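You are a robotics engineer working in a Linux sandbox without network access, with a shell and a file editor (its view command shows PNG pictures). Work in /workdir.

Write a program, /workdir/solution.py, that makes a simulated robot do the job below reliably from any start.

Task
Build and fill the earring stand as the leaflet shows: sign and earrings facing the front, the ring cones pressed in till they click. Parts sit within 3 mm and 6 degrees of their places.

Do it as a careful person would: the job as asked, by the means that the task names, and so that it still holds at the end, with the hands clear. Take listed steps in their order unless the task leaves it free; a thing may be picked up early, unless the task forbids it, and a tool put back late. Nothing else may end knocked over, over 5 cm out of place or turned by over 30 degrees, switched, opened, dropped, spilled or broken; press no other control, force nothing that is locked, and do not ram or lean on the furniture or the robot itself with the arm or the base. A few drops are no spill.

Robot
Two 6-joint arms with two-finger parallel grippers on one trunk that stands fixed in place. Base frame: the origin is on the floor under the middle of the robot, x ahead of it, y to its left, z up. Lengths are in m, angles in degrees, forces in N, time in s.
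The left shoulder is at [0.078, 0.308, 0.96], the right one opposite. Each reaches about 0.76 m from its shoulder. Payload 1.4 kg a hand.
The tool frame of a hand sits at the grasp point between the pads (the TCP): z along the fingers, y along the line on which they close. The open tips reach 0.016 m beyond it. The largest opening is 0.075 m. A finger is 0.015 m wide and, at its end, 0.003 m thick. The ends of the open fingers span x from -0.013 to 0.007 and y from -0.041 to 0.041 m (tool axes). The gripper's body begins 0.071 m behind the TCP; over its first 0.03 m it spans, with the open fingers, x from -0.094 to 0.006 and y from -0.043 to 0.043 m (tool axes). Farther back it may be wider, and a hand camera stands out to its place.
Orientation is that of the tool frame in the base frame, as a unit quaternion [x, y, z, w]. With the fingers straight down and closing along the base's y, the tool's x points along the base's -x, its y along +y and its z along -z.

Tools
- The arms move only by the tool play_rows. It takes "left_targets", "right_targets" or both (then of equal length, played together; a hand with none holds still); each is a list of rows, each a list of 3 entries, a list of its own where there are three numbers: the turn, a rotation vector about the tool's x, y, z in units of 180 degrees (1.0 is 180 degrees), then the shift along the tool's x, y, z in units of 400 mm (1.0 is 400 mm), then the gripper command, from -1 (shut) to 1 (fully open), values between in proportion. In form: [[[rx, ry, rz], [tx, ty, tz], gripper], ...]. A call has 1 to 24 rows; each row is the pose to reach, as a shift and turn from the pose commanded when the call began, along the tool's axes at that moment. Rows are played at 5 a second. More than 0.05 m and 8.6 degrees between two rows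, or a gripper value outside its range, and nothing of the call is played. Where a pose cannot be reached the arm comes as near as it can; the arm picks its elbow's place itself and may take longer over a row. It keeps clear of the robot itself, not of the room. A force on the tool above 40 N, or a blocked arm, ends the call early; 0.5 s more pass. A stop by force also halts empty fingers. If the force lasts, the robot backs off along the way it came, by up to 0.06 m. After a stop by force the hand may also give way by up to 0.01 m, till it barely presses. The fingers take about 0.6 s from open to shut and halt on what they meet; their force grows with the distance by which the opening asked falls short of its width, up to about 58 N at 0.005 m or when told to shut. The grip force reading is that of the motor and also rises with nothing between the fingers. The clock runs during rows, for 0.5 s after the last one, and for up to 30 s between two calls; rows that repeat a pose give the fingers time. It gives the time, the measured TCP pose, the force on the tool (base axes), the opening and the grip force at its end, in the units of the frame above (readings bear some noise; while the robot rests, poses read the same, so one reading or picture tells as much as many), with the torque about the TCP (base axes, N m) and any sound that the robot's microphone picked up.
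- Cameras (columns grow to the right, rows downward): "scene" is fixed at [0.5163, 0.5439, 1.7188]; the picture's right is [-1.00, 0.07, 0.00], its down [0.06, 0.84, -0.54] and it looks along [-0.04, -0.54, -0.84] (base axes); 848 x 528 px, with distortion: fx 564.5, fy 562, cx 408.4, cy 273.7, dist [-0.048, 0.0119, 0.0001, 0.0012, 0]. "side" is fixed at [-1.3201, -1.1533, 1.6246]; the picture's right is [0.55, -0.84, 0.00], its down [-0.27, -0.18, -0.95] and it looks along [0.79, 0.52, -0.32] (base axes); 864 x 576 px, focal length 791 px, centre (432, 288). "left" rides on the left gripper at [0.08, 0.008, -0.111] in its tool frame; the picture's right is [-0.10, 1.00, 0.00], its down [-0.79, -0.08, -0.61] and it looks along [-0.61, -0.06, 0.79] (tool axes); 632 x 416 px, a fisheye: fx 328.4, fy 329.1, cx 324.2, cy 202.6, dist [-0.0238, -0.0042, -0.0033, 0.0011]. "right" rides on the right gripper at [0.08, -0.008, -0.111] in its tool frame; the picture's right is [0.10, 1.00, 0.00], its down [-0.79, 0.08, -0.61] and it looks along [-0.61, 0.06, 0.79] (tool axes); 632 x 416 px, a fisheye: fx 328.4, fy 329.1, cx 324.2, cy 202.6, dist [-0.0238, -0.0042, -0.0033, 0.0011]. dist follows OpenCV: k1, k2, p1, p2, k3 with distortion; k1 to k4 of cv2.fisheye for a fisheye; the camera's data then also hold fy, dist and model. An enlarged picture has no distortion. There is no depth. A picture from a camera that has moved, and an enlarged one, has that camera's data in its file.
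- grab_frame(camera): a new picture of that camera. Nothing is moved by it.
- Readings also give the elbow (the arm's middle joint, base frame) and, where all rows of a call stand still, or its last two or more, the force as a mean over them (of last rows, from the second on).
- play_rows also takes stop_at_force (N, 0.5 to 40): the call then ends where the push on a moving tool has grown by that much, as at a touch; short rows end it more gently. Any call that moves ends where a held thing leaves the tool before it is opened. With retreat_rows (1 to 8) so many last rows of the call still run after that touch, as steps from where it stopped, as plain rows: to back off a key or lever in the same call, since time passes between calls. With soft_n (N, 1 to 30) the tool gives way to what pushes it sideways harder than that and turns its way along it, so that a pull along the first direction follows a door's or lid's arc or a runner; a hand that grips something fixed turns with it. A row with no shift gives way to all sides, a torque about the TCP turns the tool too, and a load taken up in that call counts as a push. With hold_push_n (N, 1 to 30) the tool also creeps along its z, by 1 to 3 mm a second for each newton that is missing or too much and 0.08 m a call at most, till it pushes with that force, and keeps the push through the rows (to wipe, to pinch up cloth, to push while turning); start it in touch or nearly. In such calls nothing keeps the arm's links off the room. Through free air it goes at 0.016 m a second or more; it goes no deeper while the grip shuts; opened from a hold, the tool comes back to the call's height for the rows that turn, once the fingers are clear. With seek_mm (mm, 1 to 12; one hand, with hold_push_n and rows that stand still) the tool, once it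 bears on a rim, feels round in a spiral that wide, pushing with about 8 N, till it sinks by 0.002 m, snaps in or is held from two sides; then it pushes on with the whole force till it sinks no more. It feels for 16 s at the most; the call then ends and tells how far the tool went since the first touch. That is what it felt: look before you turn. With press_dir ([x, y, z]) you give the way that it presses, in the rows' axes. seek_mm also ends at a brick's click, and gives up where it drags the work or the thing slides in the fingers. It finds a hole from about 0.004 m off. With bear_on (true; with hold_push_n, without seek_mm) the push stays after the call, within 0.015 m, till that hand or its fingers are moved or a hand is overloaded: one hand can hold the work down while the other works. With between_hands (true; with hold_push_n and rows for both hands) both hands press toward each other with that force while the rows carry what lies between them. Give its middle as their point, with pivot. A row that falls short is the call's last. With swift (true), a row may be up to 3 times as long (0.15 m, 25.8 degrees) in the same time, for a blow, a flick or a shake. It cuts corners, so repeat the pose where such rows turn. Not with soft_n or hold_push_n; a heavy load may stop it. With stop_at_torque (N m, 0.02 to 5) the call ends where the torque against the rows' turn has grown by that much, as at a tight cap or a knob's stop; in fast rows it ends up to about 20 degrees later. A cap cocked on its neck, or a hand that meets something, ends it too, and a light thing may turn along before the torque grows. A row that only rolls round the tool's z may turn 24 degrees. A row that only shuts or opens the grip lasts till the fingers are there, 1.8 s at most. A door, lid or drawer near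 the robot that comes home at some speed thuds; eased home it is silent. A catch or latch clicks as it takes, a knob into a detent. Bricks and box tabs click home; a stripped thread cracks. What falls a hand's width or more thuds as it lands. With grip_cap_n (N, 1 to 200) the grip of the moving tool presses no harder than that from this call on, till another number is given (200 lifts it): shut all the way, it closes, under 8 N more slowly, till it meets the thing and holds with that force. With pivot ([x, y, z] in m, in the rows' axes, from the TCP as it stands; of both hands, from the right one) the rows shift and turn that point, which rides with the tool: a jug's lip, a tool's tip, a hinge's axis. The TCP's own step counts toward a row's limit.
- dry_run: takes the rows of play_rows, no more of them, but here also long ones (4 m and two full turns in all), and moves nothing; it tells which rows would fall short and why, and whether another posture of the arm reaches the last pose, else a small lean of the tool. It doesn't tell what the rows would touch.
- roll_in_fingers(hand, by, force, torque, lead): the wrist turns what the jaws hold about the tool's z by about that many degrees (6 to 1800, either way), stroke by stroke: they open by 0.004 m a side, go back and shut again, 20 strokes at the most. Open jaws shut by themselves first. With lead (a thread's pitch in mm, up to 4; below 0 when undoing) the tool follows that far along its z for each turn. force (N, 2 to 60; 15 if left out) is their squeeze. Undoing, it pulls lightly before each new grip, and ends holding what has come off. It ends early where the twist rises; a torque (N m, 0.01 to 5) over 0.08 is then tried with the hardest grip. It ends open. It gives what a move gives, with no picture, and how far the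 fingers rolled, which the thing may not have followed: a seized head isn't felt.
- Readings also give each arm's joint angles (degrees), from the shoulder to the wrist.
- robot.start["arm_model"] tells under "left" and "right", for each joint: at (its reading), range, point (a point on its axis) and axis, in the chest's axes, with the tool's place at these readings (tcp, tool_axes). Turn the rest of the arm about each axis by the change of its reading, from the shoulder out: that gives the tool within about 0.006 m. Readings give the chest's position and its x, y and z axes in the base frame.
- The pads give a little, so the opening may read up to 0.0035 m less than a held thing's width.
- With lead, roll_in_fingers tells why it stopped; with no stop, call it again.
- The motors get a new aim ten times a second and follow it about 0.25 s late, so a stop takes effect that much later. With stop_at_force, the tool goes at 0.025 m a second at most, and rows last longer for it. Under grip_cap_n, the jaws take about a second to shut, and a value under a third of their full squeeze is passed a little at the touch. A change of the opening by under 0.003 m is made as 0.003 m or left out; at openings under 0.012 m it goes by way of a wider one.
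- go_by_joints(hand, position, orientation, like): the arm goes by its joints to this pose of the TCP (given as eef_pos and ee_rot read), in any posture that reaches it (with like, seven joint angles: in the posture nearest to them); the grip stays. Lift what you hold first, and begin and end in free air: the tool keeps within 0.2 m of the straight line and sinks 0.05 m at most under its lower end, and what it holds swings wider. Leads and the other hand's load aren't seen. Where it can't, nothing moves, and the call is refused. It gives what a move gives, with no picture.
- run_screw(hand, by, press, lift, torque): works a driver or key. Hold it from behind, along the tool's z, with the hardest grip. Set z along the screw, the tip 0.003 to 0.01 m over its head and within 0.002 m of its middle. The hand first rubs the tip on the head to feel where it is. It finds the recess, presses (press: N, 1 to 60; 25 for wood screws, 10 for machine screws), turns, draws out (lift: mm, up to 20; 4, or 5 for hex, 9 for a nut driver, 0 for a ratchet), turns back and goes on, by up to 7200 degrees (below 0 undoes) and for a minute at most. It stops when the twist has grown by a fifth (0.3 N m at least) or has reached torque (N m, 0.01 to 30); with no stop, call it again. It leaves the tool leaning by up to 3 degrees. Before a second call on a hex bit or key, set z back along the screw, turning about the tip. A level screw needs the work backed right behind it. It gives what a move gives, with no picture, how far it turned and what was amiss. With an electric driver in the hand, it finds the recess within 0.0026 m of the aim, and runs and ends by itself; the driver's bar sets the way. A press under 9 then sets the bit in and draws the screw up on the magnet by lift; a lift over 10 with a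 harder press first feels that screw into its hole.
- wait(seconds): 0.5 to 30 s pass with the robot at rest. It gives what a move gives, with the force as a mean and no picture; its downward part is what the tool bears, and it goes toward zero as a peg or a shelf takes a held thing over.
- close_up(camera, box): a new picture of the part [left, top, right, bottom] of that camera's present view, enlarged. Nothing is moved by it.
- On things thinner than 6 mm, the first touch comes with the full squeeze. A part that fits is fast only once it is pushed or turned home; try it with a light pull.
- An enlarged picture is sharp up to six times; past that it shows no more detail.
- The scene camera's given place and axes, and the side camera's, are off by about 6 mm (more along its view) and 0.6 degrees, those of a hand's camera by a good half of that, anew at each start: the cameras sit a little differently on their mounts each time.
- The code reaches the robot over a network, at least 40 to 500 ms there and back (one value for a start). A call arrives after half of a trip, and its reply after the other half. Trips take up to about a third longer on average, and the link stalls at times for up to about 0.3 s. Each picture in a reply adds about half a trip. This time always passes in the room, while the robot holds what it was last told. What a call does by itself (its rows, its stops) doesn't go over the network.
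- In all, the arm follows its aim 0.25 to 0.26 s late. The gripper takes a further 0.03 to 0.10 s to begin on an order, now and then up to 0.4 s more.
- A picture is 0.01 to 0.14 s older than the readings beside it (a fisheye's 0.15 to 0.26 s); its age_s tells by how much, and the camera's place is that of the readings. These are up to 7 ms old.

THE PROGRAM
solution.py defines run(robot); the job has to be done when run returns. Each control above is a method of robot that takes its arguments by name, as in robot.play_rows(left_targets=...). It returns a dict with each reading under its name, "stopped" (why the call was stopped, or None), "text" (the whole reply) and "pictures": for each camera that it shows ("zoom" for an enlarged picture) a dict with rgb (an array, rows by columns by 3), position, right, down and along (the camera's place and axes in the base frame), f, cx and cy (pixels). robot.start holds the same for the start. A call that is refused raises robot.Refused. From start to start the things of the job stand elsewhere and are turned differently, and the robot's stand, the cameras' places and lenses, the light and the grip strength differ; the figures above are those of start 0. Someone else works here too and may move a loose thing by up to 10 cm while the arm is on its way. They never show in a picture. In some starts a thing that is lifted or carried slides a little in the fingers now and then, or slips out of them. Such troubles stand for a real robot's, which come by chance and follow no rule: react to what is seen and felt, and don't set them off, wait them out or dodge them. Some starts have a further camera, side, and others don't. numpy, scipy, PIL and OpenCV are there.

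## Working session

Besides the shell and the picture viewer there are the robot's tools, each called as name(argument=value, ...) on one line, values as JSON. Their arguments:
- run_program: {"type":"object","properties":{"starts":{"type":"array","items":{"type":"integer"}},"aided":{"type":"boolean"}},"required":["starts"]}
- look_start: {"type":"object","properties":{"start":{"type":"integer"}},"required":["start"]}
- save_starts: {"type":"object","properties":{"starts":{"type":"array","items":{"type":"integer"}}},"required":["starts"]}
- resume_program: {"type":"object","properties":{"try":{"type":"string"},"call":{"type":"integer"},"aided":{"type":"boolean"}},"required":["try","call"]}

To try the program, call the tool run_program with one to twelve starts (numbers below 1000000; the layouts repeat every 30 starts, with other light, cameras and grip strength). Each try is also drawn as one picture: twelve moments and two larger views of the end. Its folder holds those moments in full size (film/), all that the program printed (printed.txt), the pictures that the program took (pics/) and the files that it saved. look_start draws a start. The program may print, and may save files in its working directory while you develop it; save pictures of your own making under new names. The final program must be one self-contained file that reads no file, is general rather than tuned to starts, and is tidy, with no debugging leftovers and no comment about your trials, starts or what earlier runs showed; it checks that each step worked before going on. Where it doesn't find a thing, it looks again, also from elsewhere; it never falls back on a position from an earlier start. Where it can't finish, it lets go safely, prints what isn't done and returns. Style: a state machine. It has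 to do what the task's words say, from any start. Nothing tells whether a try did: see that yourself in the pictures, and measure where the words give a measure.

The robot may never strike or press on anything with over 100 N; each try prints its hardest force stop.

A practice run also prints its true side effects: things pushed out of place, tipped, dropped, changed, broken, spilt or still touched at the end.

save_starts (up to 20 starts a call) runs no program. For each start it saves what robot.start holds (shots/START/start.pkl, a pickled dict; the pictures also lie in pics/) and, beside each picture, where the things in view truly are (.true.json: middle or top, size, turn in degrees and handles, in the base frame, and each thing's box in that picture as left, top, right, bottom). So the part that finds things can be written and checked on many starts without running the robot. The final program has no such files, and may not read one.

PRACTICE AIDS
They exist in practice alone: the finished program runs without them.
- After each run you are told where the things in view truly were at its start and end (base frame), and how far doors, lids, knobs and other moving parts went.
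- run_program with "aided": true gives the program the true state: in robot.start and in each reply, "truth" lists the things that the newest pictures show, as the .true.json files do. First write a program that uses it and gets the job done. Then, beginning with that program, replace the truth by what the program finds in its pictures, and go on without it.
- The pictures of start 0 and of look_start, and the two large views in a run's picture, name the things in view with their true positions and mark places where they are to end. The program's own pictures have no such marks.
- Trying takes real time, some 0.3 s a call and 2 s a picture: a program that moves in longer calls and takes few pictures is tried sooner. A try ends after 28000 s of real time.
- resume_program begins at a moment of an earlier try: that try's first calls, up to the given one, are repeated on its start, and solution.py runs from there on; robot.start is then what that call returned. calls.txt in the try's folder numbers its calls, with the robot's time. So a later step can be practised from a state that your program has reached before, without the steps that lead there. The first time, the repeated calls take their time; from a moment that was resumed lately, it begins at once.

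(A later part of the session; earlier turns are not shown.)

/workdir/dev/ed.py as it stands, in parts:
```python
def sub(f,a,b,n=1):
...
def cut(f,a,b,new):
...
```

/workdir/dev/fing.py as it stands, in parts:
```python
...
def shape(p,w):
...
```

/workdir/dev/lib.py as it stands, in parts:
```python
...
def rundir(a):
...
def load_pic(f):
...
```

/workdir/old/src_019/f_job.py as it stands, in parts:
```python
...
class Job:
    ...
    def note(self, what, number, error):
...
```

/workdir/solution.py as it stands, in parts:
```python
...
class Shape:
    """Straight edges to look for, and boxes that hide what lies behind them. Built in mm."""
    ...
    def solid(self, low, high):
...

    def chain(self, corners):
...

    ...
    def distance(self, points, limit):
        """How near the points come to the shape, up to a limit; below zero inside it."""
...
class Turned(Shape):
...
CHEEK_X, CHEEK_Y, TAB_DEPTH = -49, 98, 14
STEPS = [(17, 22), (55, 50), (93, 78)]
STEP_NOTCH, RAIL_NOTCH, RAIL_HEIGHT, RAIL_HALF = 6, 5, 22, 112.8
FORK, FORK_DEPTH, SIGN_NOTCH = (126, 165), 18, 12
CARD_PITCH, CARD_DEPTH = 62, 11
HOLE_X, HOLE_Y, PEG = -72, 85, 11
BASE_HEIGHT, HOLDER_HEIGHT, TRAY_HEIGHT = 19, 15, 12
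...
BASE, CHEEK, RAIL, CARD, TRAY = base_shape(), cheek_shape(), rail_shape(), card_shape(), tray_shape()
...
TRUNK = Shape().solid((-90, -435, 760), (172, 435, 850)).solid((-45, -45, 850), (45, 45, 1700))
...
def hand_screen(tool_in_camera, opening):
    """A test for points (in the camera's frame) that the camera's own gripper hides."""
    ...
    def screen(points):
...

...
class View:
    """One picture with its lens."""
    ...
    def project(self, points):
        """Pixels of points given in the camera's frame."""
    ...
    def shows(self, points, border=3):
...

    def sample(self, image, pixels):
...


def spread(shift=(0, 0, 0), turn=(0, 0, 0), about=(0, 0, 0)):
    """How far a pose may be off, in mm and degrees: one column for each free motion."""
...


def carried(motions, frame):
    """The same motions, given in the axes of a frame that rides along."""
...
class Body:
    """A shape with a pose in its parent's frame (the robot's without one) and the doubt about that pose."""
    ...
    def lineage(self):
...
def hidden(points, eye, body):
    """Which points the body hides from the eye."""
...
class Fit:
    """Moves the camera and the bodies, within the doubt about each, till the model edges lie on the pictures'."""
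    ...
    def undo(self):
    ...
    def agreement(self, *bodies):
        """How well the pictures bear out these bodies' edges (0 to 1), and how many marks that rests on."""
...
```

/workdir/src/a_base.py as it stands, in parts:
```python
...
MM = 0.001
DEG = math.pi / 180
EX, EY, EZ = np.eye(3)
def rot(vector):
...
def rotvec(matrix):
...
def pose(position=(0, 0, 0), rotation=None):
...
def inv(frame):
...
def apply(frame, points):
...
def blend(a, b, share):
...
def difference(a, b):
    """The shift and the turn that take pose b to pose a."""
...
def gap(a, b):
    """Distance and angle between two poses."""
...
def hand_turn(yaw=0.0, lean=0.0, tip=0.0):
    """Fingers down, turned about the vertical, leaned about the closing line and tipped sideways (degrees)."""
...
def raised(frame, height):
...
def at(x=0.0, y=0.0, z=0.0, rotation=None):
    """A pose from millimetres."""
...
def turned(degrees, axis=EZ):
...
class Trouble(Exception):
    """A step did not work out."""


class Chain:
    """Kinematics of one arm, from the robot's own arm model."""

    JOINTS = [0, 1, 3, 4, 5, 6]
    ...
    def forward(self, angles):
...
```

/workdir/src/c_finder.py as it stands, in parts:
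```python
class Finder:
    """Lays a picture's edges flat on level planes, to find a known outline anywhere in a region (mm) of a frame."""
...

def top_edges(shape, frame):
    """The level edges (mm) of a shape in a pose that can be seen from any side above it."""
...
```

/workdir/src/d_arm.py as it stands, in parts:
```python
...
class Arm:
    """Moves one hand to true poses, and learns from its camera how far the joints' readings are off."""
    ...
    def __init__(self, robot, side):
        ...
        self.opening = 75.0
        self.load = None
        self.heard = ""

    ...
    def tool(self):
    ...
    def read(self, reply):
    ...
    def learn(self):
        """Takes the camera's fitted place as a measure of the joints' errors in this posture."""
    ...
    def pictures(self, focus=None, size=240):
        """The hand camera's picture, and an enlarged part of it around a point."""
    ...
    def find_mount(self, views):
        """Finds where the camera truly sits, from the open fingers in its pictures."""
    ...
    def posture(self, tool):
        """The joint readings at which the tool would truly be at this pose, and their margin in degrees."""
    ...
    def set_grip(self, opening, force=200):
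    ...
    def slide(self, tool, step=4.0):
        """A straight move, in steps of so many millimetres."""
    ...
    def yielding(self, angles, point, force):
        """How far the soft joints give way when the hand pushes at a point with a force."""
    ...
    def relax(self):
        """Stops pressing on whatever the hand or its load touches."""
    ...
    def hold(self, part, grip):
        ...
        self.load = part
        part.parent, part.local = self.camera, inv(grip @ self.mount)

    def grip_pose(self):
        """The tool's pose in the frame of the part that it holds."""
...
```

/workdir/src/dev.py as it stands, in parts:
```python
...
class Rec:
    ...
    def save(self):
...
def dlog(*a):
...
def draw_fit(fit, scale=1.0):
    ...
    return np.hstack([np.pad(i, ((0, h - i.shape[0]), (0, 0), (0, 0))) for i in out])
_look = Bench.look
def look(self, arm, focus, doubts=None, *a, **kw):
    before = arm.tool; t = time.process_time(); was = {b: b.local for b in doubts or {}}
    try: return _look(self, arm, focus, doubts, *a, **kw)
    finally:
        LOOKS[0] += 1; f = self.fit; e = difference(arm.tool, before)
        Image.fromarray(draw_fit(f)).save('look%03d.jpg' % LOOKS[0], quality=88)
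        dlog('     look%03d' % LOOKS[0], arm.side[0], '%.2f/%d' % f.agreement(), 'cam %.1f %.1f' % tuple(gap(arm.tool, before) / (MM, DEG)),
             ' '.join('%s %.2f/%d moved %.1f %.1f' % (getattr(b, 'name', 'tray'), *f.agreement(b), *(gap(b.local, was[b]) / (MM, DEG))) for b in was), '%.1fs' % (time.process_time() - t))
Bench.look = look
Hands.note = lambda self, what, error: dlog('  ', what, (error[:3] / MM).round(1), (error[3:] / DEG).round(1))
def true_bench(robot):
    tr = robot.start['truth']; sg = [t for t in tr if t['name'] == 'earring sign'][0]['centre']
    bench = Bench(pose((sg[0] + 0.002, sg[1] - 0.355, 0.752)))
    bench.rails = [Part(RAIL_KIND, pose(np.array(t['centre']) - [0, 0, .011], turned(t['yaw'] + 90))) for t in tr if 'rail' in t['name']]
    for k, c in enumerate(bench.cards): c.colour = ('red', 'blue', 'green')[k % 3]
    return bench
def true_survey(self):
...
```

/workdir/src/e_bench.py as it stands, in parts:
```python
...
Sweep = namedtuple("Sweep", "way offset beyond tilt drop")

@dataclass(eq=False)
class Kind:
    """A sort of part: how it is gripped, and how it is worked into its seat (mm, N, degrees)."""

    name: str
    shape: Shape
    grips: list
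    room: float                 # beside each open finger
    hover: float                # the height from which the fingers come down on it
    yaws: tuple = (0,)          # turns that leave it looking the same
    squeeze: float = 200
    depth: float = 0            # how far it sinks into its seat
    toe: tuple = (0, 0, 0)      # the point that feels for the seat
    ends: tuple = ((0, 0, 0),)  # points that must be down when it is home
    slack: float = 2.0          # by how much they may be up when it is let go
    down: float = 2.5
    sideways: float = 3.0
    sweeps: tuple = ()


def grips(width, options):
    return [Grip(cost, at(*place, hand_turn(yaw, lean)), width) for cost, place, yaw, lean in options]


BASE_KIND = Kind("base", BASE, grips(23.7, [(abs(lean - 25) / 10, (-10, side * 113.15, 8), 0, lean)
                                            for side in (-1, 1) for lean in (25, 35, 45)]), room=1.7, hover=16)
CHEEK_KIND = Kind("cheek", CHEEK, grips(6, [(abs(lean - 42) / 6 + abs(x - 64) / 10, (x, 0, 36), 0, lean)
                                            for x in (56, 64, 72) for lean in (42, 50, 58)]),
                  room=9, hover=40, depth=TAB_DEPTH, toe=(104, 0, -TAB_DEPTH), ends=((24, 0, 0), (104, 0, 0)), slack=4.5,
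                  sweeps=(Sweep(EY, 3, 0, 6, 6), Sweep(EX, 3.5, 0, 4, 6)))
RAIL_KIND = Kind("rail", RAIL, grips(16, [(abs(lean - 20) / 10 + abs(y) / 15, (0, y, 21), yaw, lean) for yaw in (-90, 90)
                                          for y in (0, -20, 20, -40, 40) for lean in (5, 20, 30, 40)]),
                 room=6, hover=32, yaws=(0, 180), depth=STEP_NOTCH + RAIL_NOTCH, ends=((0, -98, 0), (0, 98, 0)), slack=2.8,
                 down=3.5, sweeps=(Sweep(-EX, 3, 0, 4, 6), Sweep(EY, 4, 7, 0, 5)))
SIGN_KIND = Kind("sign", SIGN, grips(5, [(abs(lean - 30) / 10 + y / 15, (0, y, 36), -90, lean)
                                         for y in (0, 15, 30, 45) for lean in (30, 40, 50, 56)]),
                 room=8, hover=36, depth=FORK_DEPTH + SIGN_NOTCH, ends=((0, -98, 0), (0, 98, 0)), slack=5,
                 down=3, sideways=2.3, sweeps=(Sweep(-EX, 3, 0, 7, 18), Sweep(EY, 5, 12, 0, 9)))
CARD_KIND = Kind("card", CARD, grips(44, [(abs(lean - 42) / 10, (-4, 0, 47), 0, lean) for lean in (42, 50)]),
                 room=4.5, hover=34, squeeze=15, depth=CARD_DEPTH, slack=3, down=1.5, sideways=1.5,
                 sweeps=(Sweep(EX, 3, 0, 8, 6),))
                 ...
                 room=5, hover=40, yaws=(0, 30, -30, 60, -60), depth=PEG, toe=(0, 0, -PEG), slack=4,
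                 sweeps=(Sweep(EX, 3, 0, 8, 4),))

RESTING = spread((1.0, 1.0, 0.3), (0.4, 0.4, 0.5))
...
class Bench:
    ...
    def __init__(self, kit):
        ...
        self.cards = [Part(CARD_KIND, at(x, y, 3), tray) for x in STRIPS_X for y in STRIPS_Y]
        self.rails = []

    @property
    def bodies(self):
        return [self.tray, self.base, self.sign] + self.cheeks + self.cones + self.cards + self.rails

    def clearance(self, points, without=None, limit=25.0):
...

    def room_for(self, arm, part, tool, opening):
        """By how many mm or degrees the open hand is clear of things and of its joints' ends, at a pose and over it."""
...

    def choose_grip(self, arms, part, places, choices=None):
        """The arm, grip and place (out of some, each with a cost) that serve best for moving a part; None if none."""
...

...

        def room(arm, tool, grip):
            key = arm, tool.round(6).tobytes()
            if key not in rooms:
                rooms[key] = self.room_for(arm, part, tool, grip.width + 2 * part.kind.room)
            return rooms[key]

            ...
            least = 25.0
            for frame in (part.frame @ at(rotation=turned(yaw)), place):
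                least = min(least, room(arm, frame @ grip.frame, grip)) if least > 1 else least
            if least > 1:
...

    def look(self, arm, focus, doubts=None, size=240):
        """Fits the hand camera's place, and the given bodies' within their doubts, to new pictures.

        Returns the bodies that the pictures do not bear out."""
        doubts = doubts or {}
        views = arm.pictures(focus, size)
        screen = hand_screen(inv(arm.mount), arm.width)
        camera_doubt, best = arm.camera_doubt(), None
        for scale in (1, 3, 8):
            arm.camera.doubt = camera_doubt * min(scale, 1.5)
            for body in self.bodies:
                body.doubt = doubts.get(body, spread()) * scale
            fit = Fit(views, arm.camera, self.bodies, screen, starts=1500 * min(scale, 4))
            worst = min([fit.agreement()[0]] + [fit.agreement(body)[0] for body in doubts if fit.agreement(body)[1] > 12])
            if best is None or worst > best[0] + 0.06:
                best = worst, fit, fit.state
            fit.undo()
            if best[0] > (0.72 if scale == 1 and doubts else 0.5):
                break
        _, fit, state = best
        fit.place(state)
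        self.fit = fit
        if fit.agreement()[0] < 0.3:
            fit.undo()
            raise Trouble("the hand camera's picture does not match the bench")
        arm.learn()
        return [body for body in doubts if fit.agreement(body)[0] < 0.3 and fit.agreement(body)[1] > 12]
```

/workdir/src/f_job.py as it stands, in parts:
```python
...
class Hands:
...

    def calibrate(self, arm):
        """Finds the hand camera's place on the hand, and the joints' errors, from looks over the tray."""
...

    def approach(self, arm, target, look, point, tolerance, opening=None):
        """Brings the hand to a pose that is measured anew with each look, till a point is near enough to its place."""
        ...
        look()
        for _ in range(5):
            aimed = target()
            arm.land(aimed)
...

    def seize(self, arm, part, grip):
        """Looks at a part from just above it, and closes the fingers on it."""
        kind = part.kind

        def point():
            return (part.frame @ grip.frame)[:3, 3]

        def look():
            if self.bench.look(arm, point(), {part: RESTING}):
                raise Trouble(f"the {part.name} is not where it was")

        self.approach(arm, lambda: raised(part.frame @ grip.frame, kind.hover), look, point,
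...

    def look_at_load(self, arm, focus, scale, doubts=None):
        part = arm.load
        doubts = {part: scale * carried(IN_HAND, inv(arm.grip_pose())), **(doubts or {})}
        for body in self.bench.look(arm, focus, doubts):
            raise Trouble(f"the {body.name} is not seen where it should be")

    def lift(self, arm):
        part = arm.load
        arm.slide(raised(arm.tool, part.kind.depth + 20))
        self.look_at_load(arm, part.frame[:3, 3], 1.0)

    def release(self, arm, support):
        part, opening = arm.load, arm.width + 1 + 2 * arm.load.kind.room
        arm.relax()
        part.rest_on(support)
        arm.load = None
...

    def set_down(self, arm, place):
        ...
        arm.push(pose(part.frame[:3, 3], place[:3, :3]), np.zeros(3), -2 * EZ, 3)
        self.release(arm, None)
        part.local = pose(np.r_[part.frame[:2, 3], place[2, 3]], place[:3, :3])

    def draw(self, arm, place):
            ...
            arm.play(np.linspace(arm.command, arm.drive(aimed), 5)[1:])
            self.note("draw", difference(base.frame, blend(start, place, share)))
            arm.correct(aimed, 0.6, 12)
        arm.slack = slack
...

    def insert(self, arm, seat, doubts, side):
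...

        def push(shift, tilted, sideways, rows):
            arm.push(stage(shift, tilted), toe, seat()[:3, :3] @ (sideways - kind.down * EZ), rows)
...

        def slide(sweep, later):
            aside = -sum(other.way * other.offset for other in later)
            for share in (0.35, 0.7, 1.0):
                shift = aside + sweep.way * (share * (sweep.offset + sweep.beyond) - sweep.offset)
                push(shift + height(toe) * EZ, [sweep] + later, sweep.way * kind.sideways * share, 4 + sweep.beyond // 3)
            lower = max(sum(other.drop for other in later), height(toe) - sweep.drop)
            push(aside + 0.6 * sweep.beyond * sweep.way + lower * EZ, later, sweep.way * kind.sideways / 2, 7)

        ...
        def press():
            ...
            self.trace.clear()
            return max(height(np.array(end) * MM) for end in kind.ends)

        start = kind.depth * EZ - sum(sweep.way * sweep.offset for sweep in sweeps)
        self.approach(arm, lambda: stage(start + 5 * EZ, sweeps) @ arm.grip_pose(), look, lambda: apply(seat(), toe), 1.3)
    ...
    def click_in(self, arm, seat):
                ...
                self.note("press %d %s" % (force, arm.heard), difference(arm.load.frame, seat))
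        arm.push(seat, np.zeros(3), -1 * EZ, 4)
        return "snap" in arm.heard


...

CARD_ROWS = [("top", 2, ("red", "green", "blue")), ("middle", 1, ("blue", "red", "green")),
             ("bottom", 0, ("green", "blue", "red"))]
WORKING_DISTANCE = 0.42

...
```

```bash
cd /workdir; python3 - <<'E'
exec(open('/workdir/dev/ed.py').read())
sub('a_base.py','''    """A step did not work out."""
''','''    """A step did not work out."""


class Moved(Trouble):
    """A part has been found in another pose than the plan counted on."""
''')
f='e_bench.py'
sub(f,'''    yaws: tuple = (0,) ''','''    rests: tuple = ()           # turns in which it can lie on level ground
    yaws: tuple = (0,) ''')
sub(f,'''room=1.7, hover=16)''','''room=1.7, hover=16,
                 rests=(turned(0),))''')
sub(f,'''room=6, hover=32, yaws=(0, 180), depth''','''room=6, hover=32, rests=(turned(0), turned(90, EY), turned(180, EY)), yaws=(0, 180), depth''')
sub(f,'Sweep(EY, 4, 7, 0, 5)','Sweep(EY, 4, 9, 0, 5)')
sub(f,'down=3, sideways=2.3, sweeps=(Sweep(-EX, 3, 0, 7, 18), Sweep(EY, 5, 12, 0, 9))','down=4, sideways=2.3, sweeps=(Sweep(-EX, 3, 0, 7, 18), Sweep(EY, 5, 18, 0, 9))')
sub(f,'for lean in (42, 50)]),','for lean in (42, 50, 58)]),')
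sub(f,'''    sweeps: tuple = ()
''','''    sweeps: tuple = ()
    snap: float = 0             # the hardest push for a part that has to click
''')
sub(f,'''sweeps=(Sweep(EX, 3, 0, 8, 4),))''','''sweeps=(Sweep(EX, 3, 0, 8, 4),), snap=22)''')
sub(f,'''        self.rails = []

    @property
    def bodies(self):
        return [self.tray, self.base, self.sign] + self.cheeks + self.cones + self.cards + self.rails
''','''        self.rails = [Part(RAIL_KIND, np.eye(4), tray) for _ in range(3)]
        self.lost = list(self.rails)

    @property
    def parts(self):
        parts = [self.base, self.sign] + self.cheeks + self.cones + self.cards + self.rails
        return [part for part in parts if part not in self.lost]

    @property
    def bodies(self):
        return [self.tray] + self.parts

    def lose(self, part):
        part.rest_on(self.tray, part.frame)
        self.lost += [other for other in self.parts if part in other.lineage()]
''')
cut(f,'    def room_for','    def choose_grip','''    def room_for(self, arm, part, tool, opening, force=0.0):
        """By how many mm or degrees the open hand is clear of things and of its joints' ends, at a pose and over it."""
        angles, margin = arm.posture(tool)
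        room = min(margin, arm.posture(raised(tool, max(part.kind.hover, part.kind.depth + 20)))[1]) - 3
        points = self.hand_points(opening)
        if room > 0:
            pressing = arm.chain.forward(angles + arm.yielding(angles, tool[:3, 3], -force * EZ))
            room = min(room, TRUNK.distance(apply(pressing, points), 25 * MM) / MM - 3)
        for height in (0, 15, 30, 45):
            if room > 0:
                room = min(room, self.clearance(apply(raised(tool, height), points), part) + 2 * (height == 0))
        return room

''')
sub(f,'''        def room(arm, tool, grip):
            key = arm, tool.round(6).tobytes()
            if key not in rooms:
                rooms[key] = self.room_for(arm, part, tool, grip.width + 2 * part.kind.room)
''','''        def room(arm, tool, grip, force):
            key = arm, tool.round(6).tobytes()
            if key not in rooms:
                rooms[key] = self.room_for(arm, part, tool, grip.width + 2 * part.kind.room, force)
''')
sub(f,'''            for frame in (part.frame @ at(rotation=turned(yaw)), place):
                least = min(least, room(arm, frame @ grip.frame, grip)) if least > 1 else least''','''            for frame, force in ((part.frame @ at(rotation=turned(yaw)), 0), (place, part.kind.snap)):
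                least = min(least, room(arm, frame @ grip.frame, grip, force)) if least > 1 else least''')
cut(f,'    def look(self',None,'''    def look(self, arm, focus, doubts=None, size=240):
        """Fits the hand camera's place, and the given bodies' within their doubts, to new pictures."""
        doubts = doubts or {}
        sight = Sight(arm.pictures(focus, size), arm.camera, hand_screen(inv(arm.mount), arm.width))
        camera_doubt, best = arm.camera_doubt(), None
        for scale in (1, 3, 8):
            widened = {arm.camera: camera_doubt * min(scale, 1.5), **{body: scale * doubts[body] for body in doubts}}
            fit = Fit(sight, self.bodies, widened, starts=1500 * min(scale, 4))
            worst = min([fit.agreement()[0]] + [fit.agreement(body)[0] for body in doubts if fit.agreement(body)[1] > 12])
            if best is None or worst > best[0] + 0.06:
                best = worst, fit, fit.state
            fit.undo()
            if best[0] > (0.72 if scale == 1 and doubts else 0.5):
                break
        _, fit, state = best
        self.fit = fit
        if fit.agreement()[0] < 0.3:
            raise Trouble("the hand camera's picture does not match the bench")
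        fit.place(state)
        arm.learn()
        return fit

    def confirm(self, fit, part):
        """Gives a part up for lost if the pictures do not show it where they should."""
        share, count = fit.agreement(part)
        if share < 0.3 and count > 30:
            self.lose(part)
            raise Trouble(f"the {part.name} is not where it was")

    def resting(self, without=None):
        """The bodies that are not in a hand."""
        return [body for body in self.bodies if self.tray in body.lineage() and without not in body.lineage()]

    def refit(self, sight, part, doubt):
        """Fits one part, with all that it carries, to pictures whose camera is known."""
        carried_along = [body for body in self.bodies if part in body.lineage()]
        return Fit(sight, carried_along, {part: doubt}, self.resting(part), starts=400)

    def search(self, sight, part, region, count=2):
        """Poses in a region of the tray's frame where a picture shows such a part, each with its evidence."""
        others = self.resting(part)
        finder, found = Finder(sight, self.tray.frame, region, others), []
        for rest in (laid_down(part.shape, rotation) for rotation in part.kind.rests):
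            edges = top_edges(part.shape, rest)
            for score, place in finder.best(edges, range(0, 180 if 180 in part.kind.yaws else 360, 2), count):
                for level in (place, place @ at(rotation=turned(180))) if score > 0.1 * length_of(edges) else ():
                    probe, ray = Body(part.shape, level @ rest), apply(inv(level), sight.camera.frame[:3, 3])
                    doubt = np.column_stack([spread((2, 2, 1), (1.5, 1.5, 1)), np.r_[ray / ray[2] * 8 * MM, 0, 0, 0]])
                    fit = Fit(sight, [probe], {probe: carried(doubt, rest)}, others, starts=400)
                    self.note("candidate", score, probe, fit)
                    if fit.agreement()[0] > 0.5 and abs(self.clearance(apply(probe.frame, part.shape.points), part)) < 6:
                        found.append((fit.evidence(), probe.frame))
        return sorted(found, key=lambda pair: -pair[0])

    def search_nearby(self, sight, part):
        """Makes sure that a loose part is where it is thought to be, and not a little aside or on another side."""
        middle = apply(part.local, np.mean(part.shape.bounds, 0)) / MM
        found = self.search(sight, part, [(value - 120, value + 120) for value in middle[:2]], 1)
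        if found and found[0][0] > 1.1 * self.refit(sight, part, RESTING).evidence() + 5:
            points = apply(inv(part.frame) @ found[0][1], part.shape.points)
            if np.abs(points.mean(0) - part.shape.points.mean(0)).max() > 4 * MM or found[0][1][:3, 2] @ part.frame[:3, 2] < 0.9:
                part.rest_on(self.tray, found[0][1])
                raise Moved(f"the {part.name} lies otherwise than it did")

    def search_hand(self, sight, arm):
        """Finds the load again after it has slid or turned between the fingers."""
        part, to_part = arm.load, arm.grip_pose()
        before, trials = part.local, []
        for angle in range(-54, 55, 6):
            part.local = before @ to_part @ at(rotation=turned(angle, EY)) @ inv(to_part)
            fit = Fit(sight, [part], {part: carried(spread((6, 0.3, 6), (0.4, 3, 0.4)), inv(to_part))}, starts=400)
            trials.append((fit.evidence(), part.local))
        part.local = before
        evidence, local = max(trials, key=lambda pair: pair[0])
        own = Fit(sight, [part], {part: carried(IN_HAND / 4, inv(to_part))}, starts=100)
        self.note("hand", evidence, Body(part.shape, inv(before) @ local), own)
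        if evidence > own.evidence() + 0.1 * own.agreement()[1] + 3:
            part.local = local

    def review(self, sights):
        """Checks every part against pictures from above, and looks for those that are not in their places."""
        for part in self.resting()[1:]:
            fits = []
            for sight in sights if part not in self.lost else ():
                fit = self.refit(sight, part, 2 * RESTING)
                fits += [(fit.evidence(), fit.agreement()[0], part.local)] * int(fit.agreement()[1] > 20)
                fit.undo()
            if fits:
                _, share, local = max(fits, key=lambda entry: entry[0])
                self.note("review", share, part, None)
                if max(entry[1] for entry in fits) < 0.4:
                    self.lose(part)
                elif gap(local, part.local)[0] > 2.5 * MM:
                    part.local = local
        for kind in dict.fromkeys(part.kind for part in self.lost):
            missing = [part for part in self.lost if part.kind is kind]
            found = []
            for sight in sights:
                y = apply(inv(self.tray.frame), sight.camera.frame[:3, 3])[1] / MM
                found += self.search(sight, missing[0], ((-245, 200), (max(y - 300, -600), min(y + 300, 600))), 3)
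            for evidence, frame in sorted(found, key=lambda pair: -pair[0]):
                points = apply(frame, kind.shape.points)
                if missing and evidence > 8 and min(part.shape.distance(apply(inv(part.frame), points), MM) for part in self.parts) > -3 * MM:
                    part = missing.pop()
                    part.rest_on(self.tray, frame)
                    self.lost.remove(part)
                    self.note("found", evidence, part, None)

    def read_colours(self, sight):
        """Tells the colour of each card whose face a picture shows."""
        view, eye = sight.views[0], sight.camera.frame[:3, 3]
        face = np.array([(-1.2, y, z) for y in range(-18, 19, 3) for z in range(16, 55, 3)]) * MM
        for card in self.cards:
            if card.colour is None and card not in self.lost:
                points = apply(card.frame, face)
                seen = apply(inv(sight.camera.frame), points)
                clear = view.shows(seen) & ~sight.screen(seen) & ~np.any([hidden(points, eye, b) for b in self.bodies], 0)
                if clear.sum() > 25:
                    tint = np.median(np.log(view.sample(view.tone, view.project(seen[clear]))), 0)
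                    if np.ptp(tint) > 0.12:
                        card.colour = ("red", "green", "blue")[tint.argmax()]
''')
sub('c_finder.py','''def top_edges(''','''def laid_down(shape, rotation):
    """The pose in which a shape, so turned, lies on level ground with its middle over the origin."""
    points = shape.points @ rotation.T
    low, high = points.min(0), points.max(0)
    return pose(-np.r_[(low + high)[:2] / 2, low[2]], rotation)


def length_of(edges):
    return np.linalg.norm(edges[:, 1] - edges[:, 0], axis=1).sum()


def top_edges(''')
sub('d_arm.py','part.parent, part.local = self.camera, inv(grip @ self.mount)','part.parent, part.local = self.camera, inv(grip @ self.mount)\n        self.held_width = self.width')
sub('d_arm.py','''        self.load = None
''','''        self.load, self.held_width = None, 0.0
''')

f='f_job.py'
cut(f,'    def calibrate(self, arm):','    def approach','''    def overlook(self, arm, ahead, aside, height, lean):
        """Looks at the tray from a place above it (mm from its middle), and returns what the camera saw."""
        self.make_way_for(arm)
        x, y, z = self.bench.tray.frame[:3, 3] / MM + (ahead, aside * (1 if arm.side == "left" else -1), height)
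        self.bench.travel(arm, at(np.clip(x, 255 + 2 * lean, 450), y, z, hand_turn(0, lean)), None if arm.load else 75)
        if not len(arm.sights):
            arm.find_mount(arm.pictures() + [View(arm.robot.start["pictures"][arm.side])])
        sight = self.bench.look(arm, None).sight
        self.bench.read_colours(sight)
        return sight._replace(camera=Body(None, arm.camera.frame))

''')
sub(f,'''        for _ in range(5):
            aimed = target()''','''        for _ in range(6):
            aimed = target()''')
sub(f,'''                break

    def seize''','''                return
            if error[2] > 10 * MM:
                break
        if np.abs(error[:3]).max() > 6 * MM:
            raise Trouble(f"the {arm.side} hand does not get to its place")

    def seize''')
sub(f,'''        kind = part.kind

        def point():
            return (part.frame @ grip.frame)[:3, 3]

        def look():
            if self.bench.look(arm, point(), {part: RESTING}):
                raise Trouble(f"the {part.name} is not where it was")
''','''        kind, planned, shares = part.kind, part.frame, []

        def point():
            return (part.frame @ grip.frame)[:3, 3]

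        def look():
            fit = self.bench.look(arm, point(), {part: RESTING})
            shares.append(fit.agreement(part)[0])
            if part.parent is self.bench.tray and kind.rests and (len(shares) == 1 or shares[-1] < shares[-2] - 0.12):
                self.bench.search_nearby(fit.sight, part)
            self.bench.confirm(fit, part)
            if (gap(part.frame, planned) > (8 * MM, 6 * DEG)).any():
                raise Moved(f"the {part.name} has moved")
''')
cut(f,'    def look_at_load','    def lift','''    def look_at_load(self, arm, focus, scale, doubts=None):
        """Measures how the load sits in the hand, and where the bodies are that it has to meet."""
        part, before = arm.load, arm.grip_pose()
        if arm.width < arm.held_width / 2:
            raise Trouble(f"the {part.name} has slipped out")
        fit = self.bench.look(arm, focus, {part: scale * carried(IN_HAND, inv(before)), **(doubts or {})})
        if fit.agreement(part)[0] < 0.62:
            self.bench.search_hand(fit.sight, arm)
        for body in doubts or ():
            self.bench.confirm(fit, body)
        if (gap(arm.grip_pose(), before) > (8 * MM, 8 * DEG)).any():
            raise Moved(f"the {part.name} has slid in the fingers")

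''')
sub(f,'part.rest_on(support)','part.rest_on(support, part.frame)')
sub(f,'''        self.release(arm, None)
        part.local = pose(np.r_[part.frame[:2, 3], place[2, 3]], place[:3, :3])
''','''        self.release(arm, self.bench.tray)
        part.rest_on(self.bench.tray, pose(np.r_[part.frame[:2, 3], place[2, 3]], place[:3, :3]))
''')
sub(f,'''        self.release(arm, None)
        base.local = pose(np.r_[base.frame[:2, 3], place[2, 3]], rot(rotvec(base.frame) * EZ))
''','''        self.release(arm, self.bench.tray)
        base.rest_on(self.bench.tray, pose(np.r_[base.frame[:2, 3], place[2, 3]], rot(rotvec(base.frame) * EZ)))
''')
sub(f,'''            self.note("draw", difference(base.frame, blend(start, place, share)))
''','')
cut(f,'''            for share in (0.35, 0.7, 1.0):''','''            lower = max(''','''            count = max(3, round((sweep.offset + sweep.beyond) / 3))
            for step in range(1, count + 1):
                along = step / count * (sweep.offset + sweep.beyond) - sweep.offset
                force = sweep.way * kind.sideways * min(step / 3, 1)
                push(aside + along * sweep.way + height(toe) * EZ, [sweep] + later, force, 4)
                if sweep.beyond and highest() < kind.slack - 2:
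                    break
''')
sub(f,'push(aside + 0.6 * sweep.beyond * sweep.way + lower','push(aside + 0.6 * along * sweep.way + lower')
sub(f,'''        def push(shift, tilted''','''        def highest():
            return max(height(np.array(end) * MM) for end in kind.ends)

        def push(shift, tilted''')
sub(f,'''            return max(height(np.array(end) * MM) for end in kind.ends)

        start''','''            return highest()

        start''')
sub(f,'''        arm.push(seat, np.zeros(3), -1 * EZ, 4)
''','''        arm.push(seat, np.zeros(3), -1 * EZ, 4, strict=False)
''')
cut(f,'''@dataclass(eq=False)
class Seat''',None,'''@dataclass(eq=False)
class Seat:
    """A place on the stand, in the frame of the base or of the part in another seat, with the part that is in it."""

    name: str
    kind: Kind
    local: np.ndarray
    support: "Seat" = None
    colour: str = None
    part: Part = None


def leaflet():
    """The seats in the order in which the leaflet fills them."""
    sides = (("right", -1), ("left", 1))
    cheeks = [Seat(f"{name} cheek", CHEEK_KIND, at(CHEEK_X, side * CHEEK_Y)) for name, side in sides]
    rails = [Seat(f"{name} rail", RAIL_KIND, at(CHEEK_X + x, 0, z - STEP_NOTCH - RAIL_NOTCH))
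             for name, (x, z) in zip(CARD_ROWS, STEPS[::-1])]
    sign = Seat("sign", SIGN_KIND, at(CHEEK_X + FORK[0], 0, FORK[1] - FORK_DEPTH - SIGN_NOTCH))
    cards = [Seat(f"{colour} card of the {name} row", CARD_KIND, at(0, slot * CARD_PITCH, RAIL_HEIGHT - CARD_DEPTH), rail, colour)
             for rail, name in zip(rails, CARD_ROWS) for slot, colour in zip((-1, 0, 1), CARD_ROWS[name])]
    cones = [Seat(f"{name} ring cone", CONE_KIND, at(HOLE_X, side * HOLE_Y)) for name, side in sides]
    return cheeks + rails + [sign] + cards + cones


class Job:
    """The state machine: each state is a method that returns the next one."""

    PATIENCE = 14

    def __init__(self, robot):
        self.robot = robot
        self.arms = [Arm(robot, side) for side in ("left", "right")]
        self.seats = leaflet()
        self.bench = self.hands = None
        self.arm = self.part = self.grip = self.place = self.seat = self.then = None
        self.troubles = 0
        self.inspected = False

    def run(self):
        state = self.locate_kit
        while state:
            try:
                state = state()
            except (Trouble, self.robot.Refused) as trouble:
                print(trouble)
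                self.hands.note("TROUBLE " + str(trouble), np.zeros(6))
                self.troubles += 1
                if self.troubles > self.PATIENCE:
                    return
                state = self.plan if isinstance(trouble, Moved) else self.recover

    def locate_kit(self):
        view = View(self.robot.grab_frame(camera="scene")["pictures"]["scene"])
        sight = Sight([view], Body(None, view.frame), no_screen)
        finder = Finder(sight, at(z=TABLE_HEIGHT + TRAY_HEIGHT), ((250, 750), (-600, 600)))
        self.bench = Bench(finder.best(top_edges(TRAY, np.eye(4)), np.arange(-8, 8.1, 0.5), 1)[0][1])
        self.hands = Hands(self.arms, self.bench)
        doubts = {sight.camera: spread((6, 6, 10), (0.6, 0.6, 0.6)), self.bench.tray: spread((15, 15, 3), (0, 0, 1.5))}
        Fit(sight, self.bench.bodies, doubts, starts=400)
        return self.calibrate

    def calibrate(self):
        for arm in self.arms:
            self.hands.go_home(arm)
        for arm in self.arms:
            self.hands.overlook(arm, -170, 230, 200, 25)
        return self.survey

    def survey(self):
        sights = [self.hands.overlook(arm, -185, aside, 250, 0) for arm in self.arms[::-1] for aside in (110, 350)]
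        self.bench.review(sights)
        for seat in self.seats:
            if seat.part and not self.sits_well(seat, seat.part):
                seat.part = None
        if self.bench.lost:
            raise Trouble(f"a {self.bench.lost[0].name} is not found")
        return self.plan

    def support_of(self, seat):
        return seat.support.part if seat.support else self.bench.base

    def sits_well(self, seat, part):
        if part in self.bench.lost or part.parent is not self.support_of(seat):
            return False
        error = difference(part.local, seat.local)
        self.hands.note("sits " + seat.name, error)
        return np.abs(error[:3]).max() < 3.5 * MM and np.abs(error[3:5]).max() < 6 * DEG

    def working_place(self):
        """Where the base has to lie for the arms to reach all of its seats."""
        kit = self.bench.tray.frame
        wanted = apply(inv(kit), (WORKING_DISTANCE, 0.02, kit[2, 3])) / MM
        return kit @ at(np.clip(wanted[0], -109, 0), np.clip(wanted[1], -25, 30), BASE_HEIGHT)

    def begin(self, part, places, then):
        """Sets out to take a part to one of some places, or goes on with it if it is in a hand."""
        self.part, self.then = part, then
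        for arm in self.arms:
            if arm.load is part:
                self.arm, width = arm, arm.width + 1 + 2 * part.kind.room
                for _, self.place in places:
                    if self.bench.room_for(arm, part, self.place @ arm.grip_pose(), width, part.kind.snap) > 0:
                        return then
                raise Trouble(f"the {part.name} sits badly in the hand")
        choice = self.bench.choose_grip(self.arms, part, places)
        if choice is None:
            return None
        self.arm, self.grip, self.place = choice
        self.hands.note("===== %s %s %s %s" % (then.__name__, part.name, self.arm.side, self.grip.frame[:3, 2]), np.r_[self.place[:3, 3], self.grip.frame[:3, 3] / MM * DEG])
        return self.fetch

    def plan(self):
        bench, base = self.bench, self.bench.base
        place = self.working_place()
        held = [arm.load for arm in self.arms if arm.load]
        if base.frame[0, 3] > place[0, 3] + 15 * MM and not any(seat.part for seat in self.seats):
            lane = Body(Shape().solid((-110, -140, -30), (200, 140, 30)), place)
            for rail in held or bench.rails:
                if rail.kind is RAIL_KIND and (held or lane.shape.distance(apply(inv(place) @ rail.frame, RAIL.points), MM) < 0):
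                    return self.begin(rail, bench.free_places(rail, lane), self.park)
            if not held:
                return self.begin(base, [(0, place)], self.draw_base)
        seat = self.seat = next((seat for seat in self.seats if seat.part is None), None)
        if seat is None:
            return self.finish if self.inspected else self.inspect
        self.inspected = False
        place, used = self.support_of(seat).frame @ seat.local, [seat.part for seat in self.seats]
        for part in held or sorted(bench.parts, key=lambda part: gap(part.frame, place)[0] > 30 * MM):
            if part.kind is seat.kind and part.colour == seat.colour and part not in used:
                state = self.begin(part, [(0, place)], self.fit_in)
                if state:
                    return state
        raise Trouble(f"no grip serves for the {seat.name}")

    def fetch(self):
        self.hands.seize(self.arm, self.part, self.grip)
        if self.part is not self.bench.base:
            self.hands.lift(self.arm)
        return self.then

    def park(self):
        self.hands.set_down(self.arm, self.place)
        self.bench.confirm(self.bench.look(self.arm, self.part.frame[:3, 3], {self.part: RESTING}), self.part)
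        return self.plan

    def draw_base(self):
        self.hands.draw(self.arm, self.place)
        self.hands.note("base", difference(self.bench.base.frame, self.place))
        return self.plan

    def fit_in(self):
        arm, part, support = self.arm, self.part, self.support_of(self.seat)

        def seat():
            return support.frame @ self.seat.local

        doubts = {self.bench.base: RESTING / 2}
        doubts.update({other.part: SEATED for other in self.seats if other.part and other.kind is CHEEK_KIND})
        doubts.setdefault(support, SEATED)
        arm.heard = ""
        for attempt in range(5):
            if self.hands.insert(arm, seat, doubts, (-1) ** attempt):
                break
            self.hands.note("FAILED", np.zeros(6))
            arm.slide(raised(seat() @ arm.grip_pose(), part.kind.depth + 12))
        else:
            raise Trouble(f"the {self.seat.name} does not go in")
        if part.kind.snap and not self.hands.click_in(arm, seat()):
            raise Trouble(f"the {self.seat.name} does not click")
        self.hands.release(arm, support)
        part.local = self.seat.local
        self.bench.confirm(self.bench.look(arm, part.frame[:3, 3], {**doubts, part: RESTING}), part)
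        if not self.sits_well(self.seat, part):
            raise Moved(f"the {self.seat.name} does not sit well")
        self.seat.part = part
        return self.plan

    def inspect(self):
        self.inspected = True
        return self.survey

    def recover(self):
        """Takes the hands off whatever they touch; a part that is no longer in the fingers has to be found again."""
        for arm in self.arms:
            arm.slack = np.zeros(6)
            arm.relax()
            if arm.load is self.bench.base:
                self.hands.release(arm, self.bench.tray)
            elif arm.load and arm.width < arm.held_width / 2:
                self.bench.lose(arm.load)
                arm.load = None
            elif arm.load is None and arm.opening == 0:
                arm.set_grip(arm.width + 10)
        return self.survey

    def finish(self):
        for arm in self.arms:
            self.hands.go_home(arm)
        print("The earring stand is built and filled.")
''')
cut(f,'CARD_ROWS = ','WORKING_DISTANCE','''CARD_ROWS = {"top": ("red", "green", "blue"), "middle": ("blue", "red", "green"), "bottom": ("green", "blue", "red")}
TABLE_HEIGHT = 740
''')
f='dev.py'
cut(f,'_look = Bench.look','Hands.note','''_look = Bench.look
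def look(self, arm, focus, doubts=None, *a, **kw):
    before = arm.tool; t = time.process_time(); was = {b: b.local for b in doubts or {}}
    try: return _look(self, arm, focus, doubts, *a, **kw)
    finally:
        LOOKS[0] += 1; f = self.fit
        Image.fromarray(draw_fit(f)).save('look%03d.jpg' % LOOKS[0], quality=88)
        pickle.dump(dict(views=[{k: v for k, v in vars(x).items() if k not in ('rgb', 'tone')} for x in f.sight.views], call=len(REC[0].log) - 1, camera=arm.camera.frame, mount=arm.mount, width=arm.width,
            tray=self.tray.frame, parts=[(p.name, p.frame, p.colour, p is arm.load) for p in self.parts]), open('look%03d.pkl' % LOOKS[0], 'wb'))
        dlog('     look%03d' % LOOKS[0], arm.side[0], '%.2f/%d' % f.agreement(), 'cam %.1f %.1f' % tuple(gap(arm.tool, before) / (MM, DEG)),
             ' '.join('%s %.2f/%d moved %.1f %.1f' % (getattr(b, 'name', 'tray'), *f.agreement(b), *(gap(b.local, was[b]) / (MM, DEG))) for b in was), '%.1fs' % (time.process_time() - t))
Bench.look = look
def bnote(self, what, value, body, fit):
    fr = body.frame
    dlog('      ~' + what, getattr(body, 'name', ''), '%.2f' % value, (apply(fr, np.mean(body.shape.bounds, 0)) / MM).round(), (rotvec(fr) / DEG).round(), '' if fit is None else '%.2f/%d ev %.0f' % (*fit.agreement(), fit.evidence()))
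Bench.note = bnote
''')
cut(f,'def true_bench','def run','')
open('/workdir/dev/e11.py','w').write('''Job.PATIENCE=4
def experiment(robot):
    job=Job(robot); job.run(); dlog('END',[s.name for s in job.seats if not s.part]); dlog([c.colour for c in job.bench.cards])
''')
E
cat > dev/mk.sh <<'E'
#!/bin/bash
# usage: mk.sh part... ; concatenates into solution.py
cd /workdir; cat "$@" > solution.py; python3 -m py_compile solution.py && python3 -m pyflakes solution.py 2>/dev/null; echo built $(wc -l < solution.py)
E
dev/mk.sh $(cat dev/core) src/dev.py dev/e11.py
cat > dev/t_hand.py <<'E'
exec(open('/workdir/dev/lib.py').read())
# in-hand search on the turned cheek of run 22, start 33
d=rundir('22:33'); log=pickle.load(open(d+'/log.pkl','rb'))
pics=sorted(glob.glob(d+'/pics/*_left.png')); zs=sorted(glob.glob(d+'/pics/*_zoom.png'))
class R: start=pickle.load(open('/workdir/shots/3/start.pkl','rb'))
arm=Arm(R,'left'); arm.read(log[0][2]); arm.width=75
arm.find_mount([View(load_pic(pics[1])),View(load_pic(pics[0]))]); arm.width=5.2
b=Bench(at(527,50,752)); Bench.note=lambda s,w,v,body,fit: print(w,'%.0f'%v,body.frame[:3,3]/MM,rotvec(body.frame)/DEG,fit.agreement(),fit.evidence())
for k in (-7,-6,-5,-1):
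    z=zs[k]; n=int(os.path.basename(z)[:3]); w=[p for p in pics if int(os.path.basename(p)[:3])==n-1][0]
    part=b.cheeks[0]; arm.load=part; part.parent,part.local=arm.camera,inv(at(64,0,36,hand_turn(0,42))@arm.mount)
    t=time.time(); b.search_hand(Sight([View(load_pic(w)),View(load_pic(z))],arm.camera,hand_screen(inv(arm.mount),5.2)),arm); print(n,arm.grip_pose()[:3,3]/MM,time.time()-t)
E
python3 dev/t_hand.py
```

```text
built 1696Traceback (most recent call last):
  File "/workdir/dev/t_hand.py", line 7, in <module>
    arm.find_mount([View(load_pic(pics[1])),View(load_pic(pics[0]))]); arm.width=5.2
    ~~~~~~~~~~~~~~^^^^^^^^^^^^^^^^^^^^^^^^^^^^^^^^^^^^^^^^^^^^^^^^^^^
  File "<string>", line 80, in find_mount
  File "<string>", line 184, in __init__
  File "<string>", line 188, in improve
  File "<string>", line 128, in __init__
  File "<string>", line 96, in hidden
    val = self.func(instance)
  File "<string>", line 63, in bounds
IndexError: too many indices for array: array is 1-dimensional, but 2 were indexed
```

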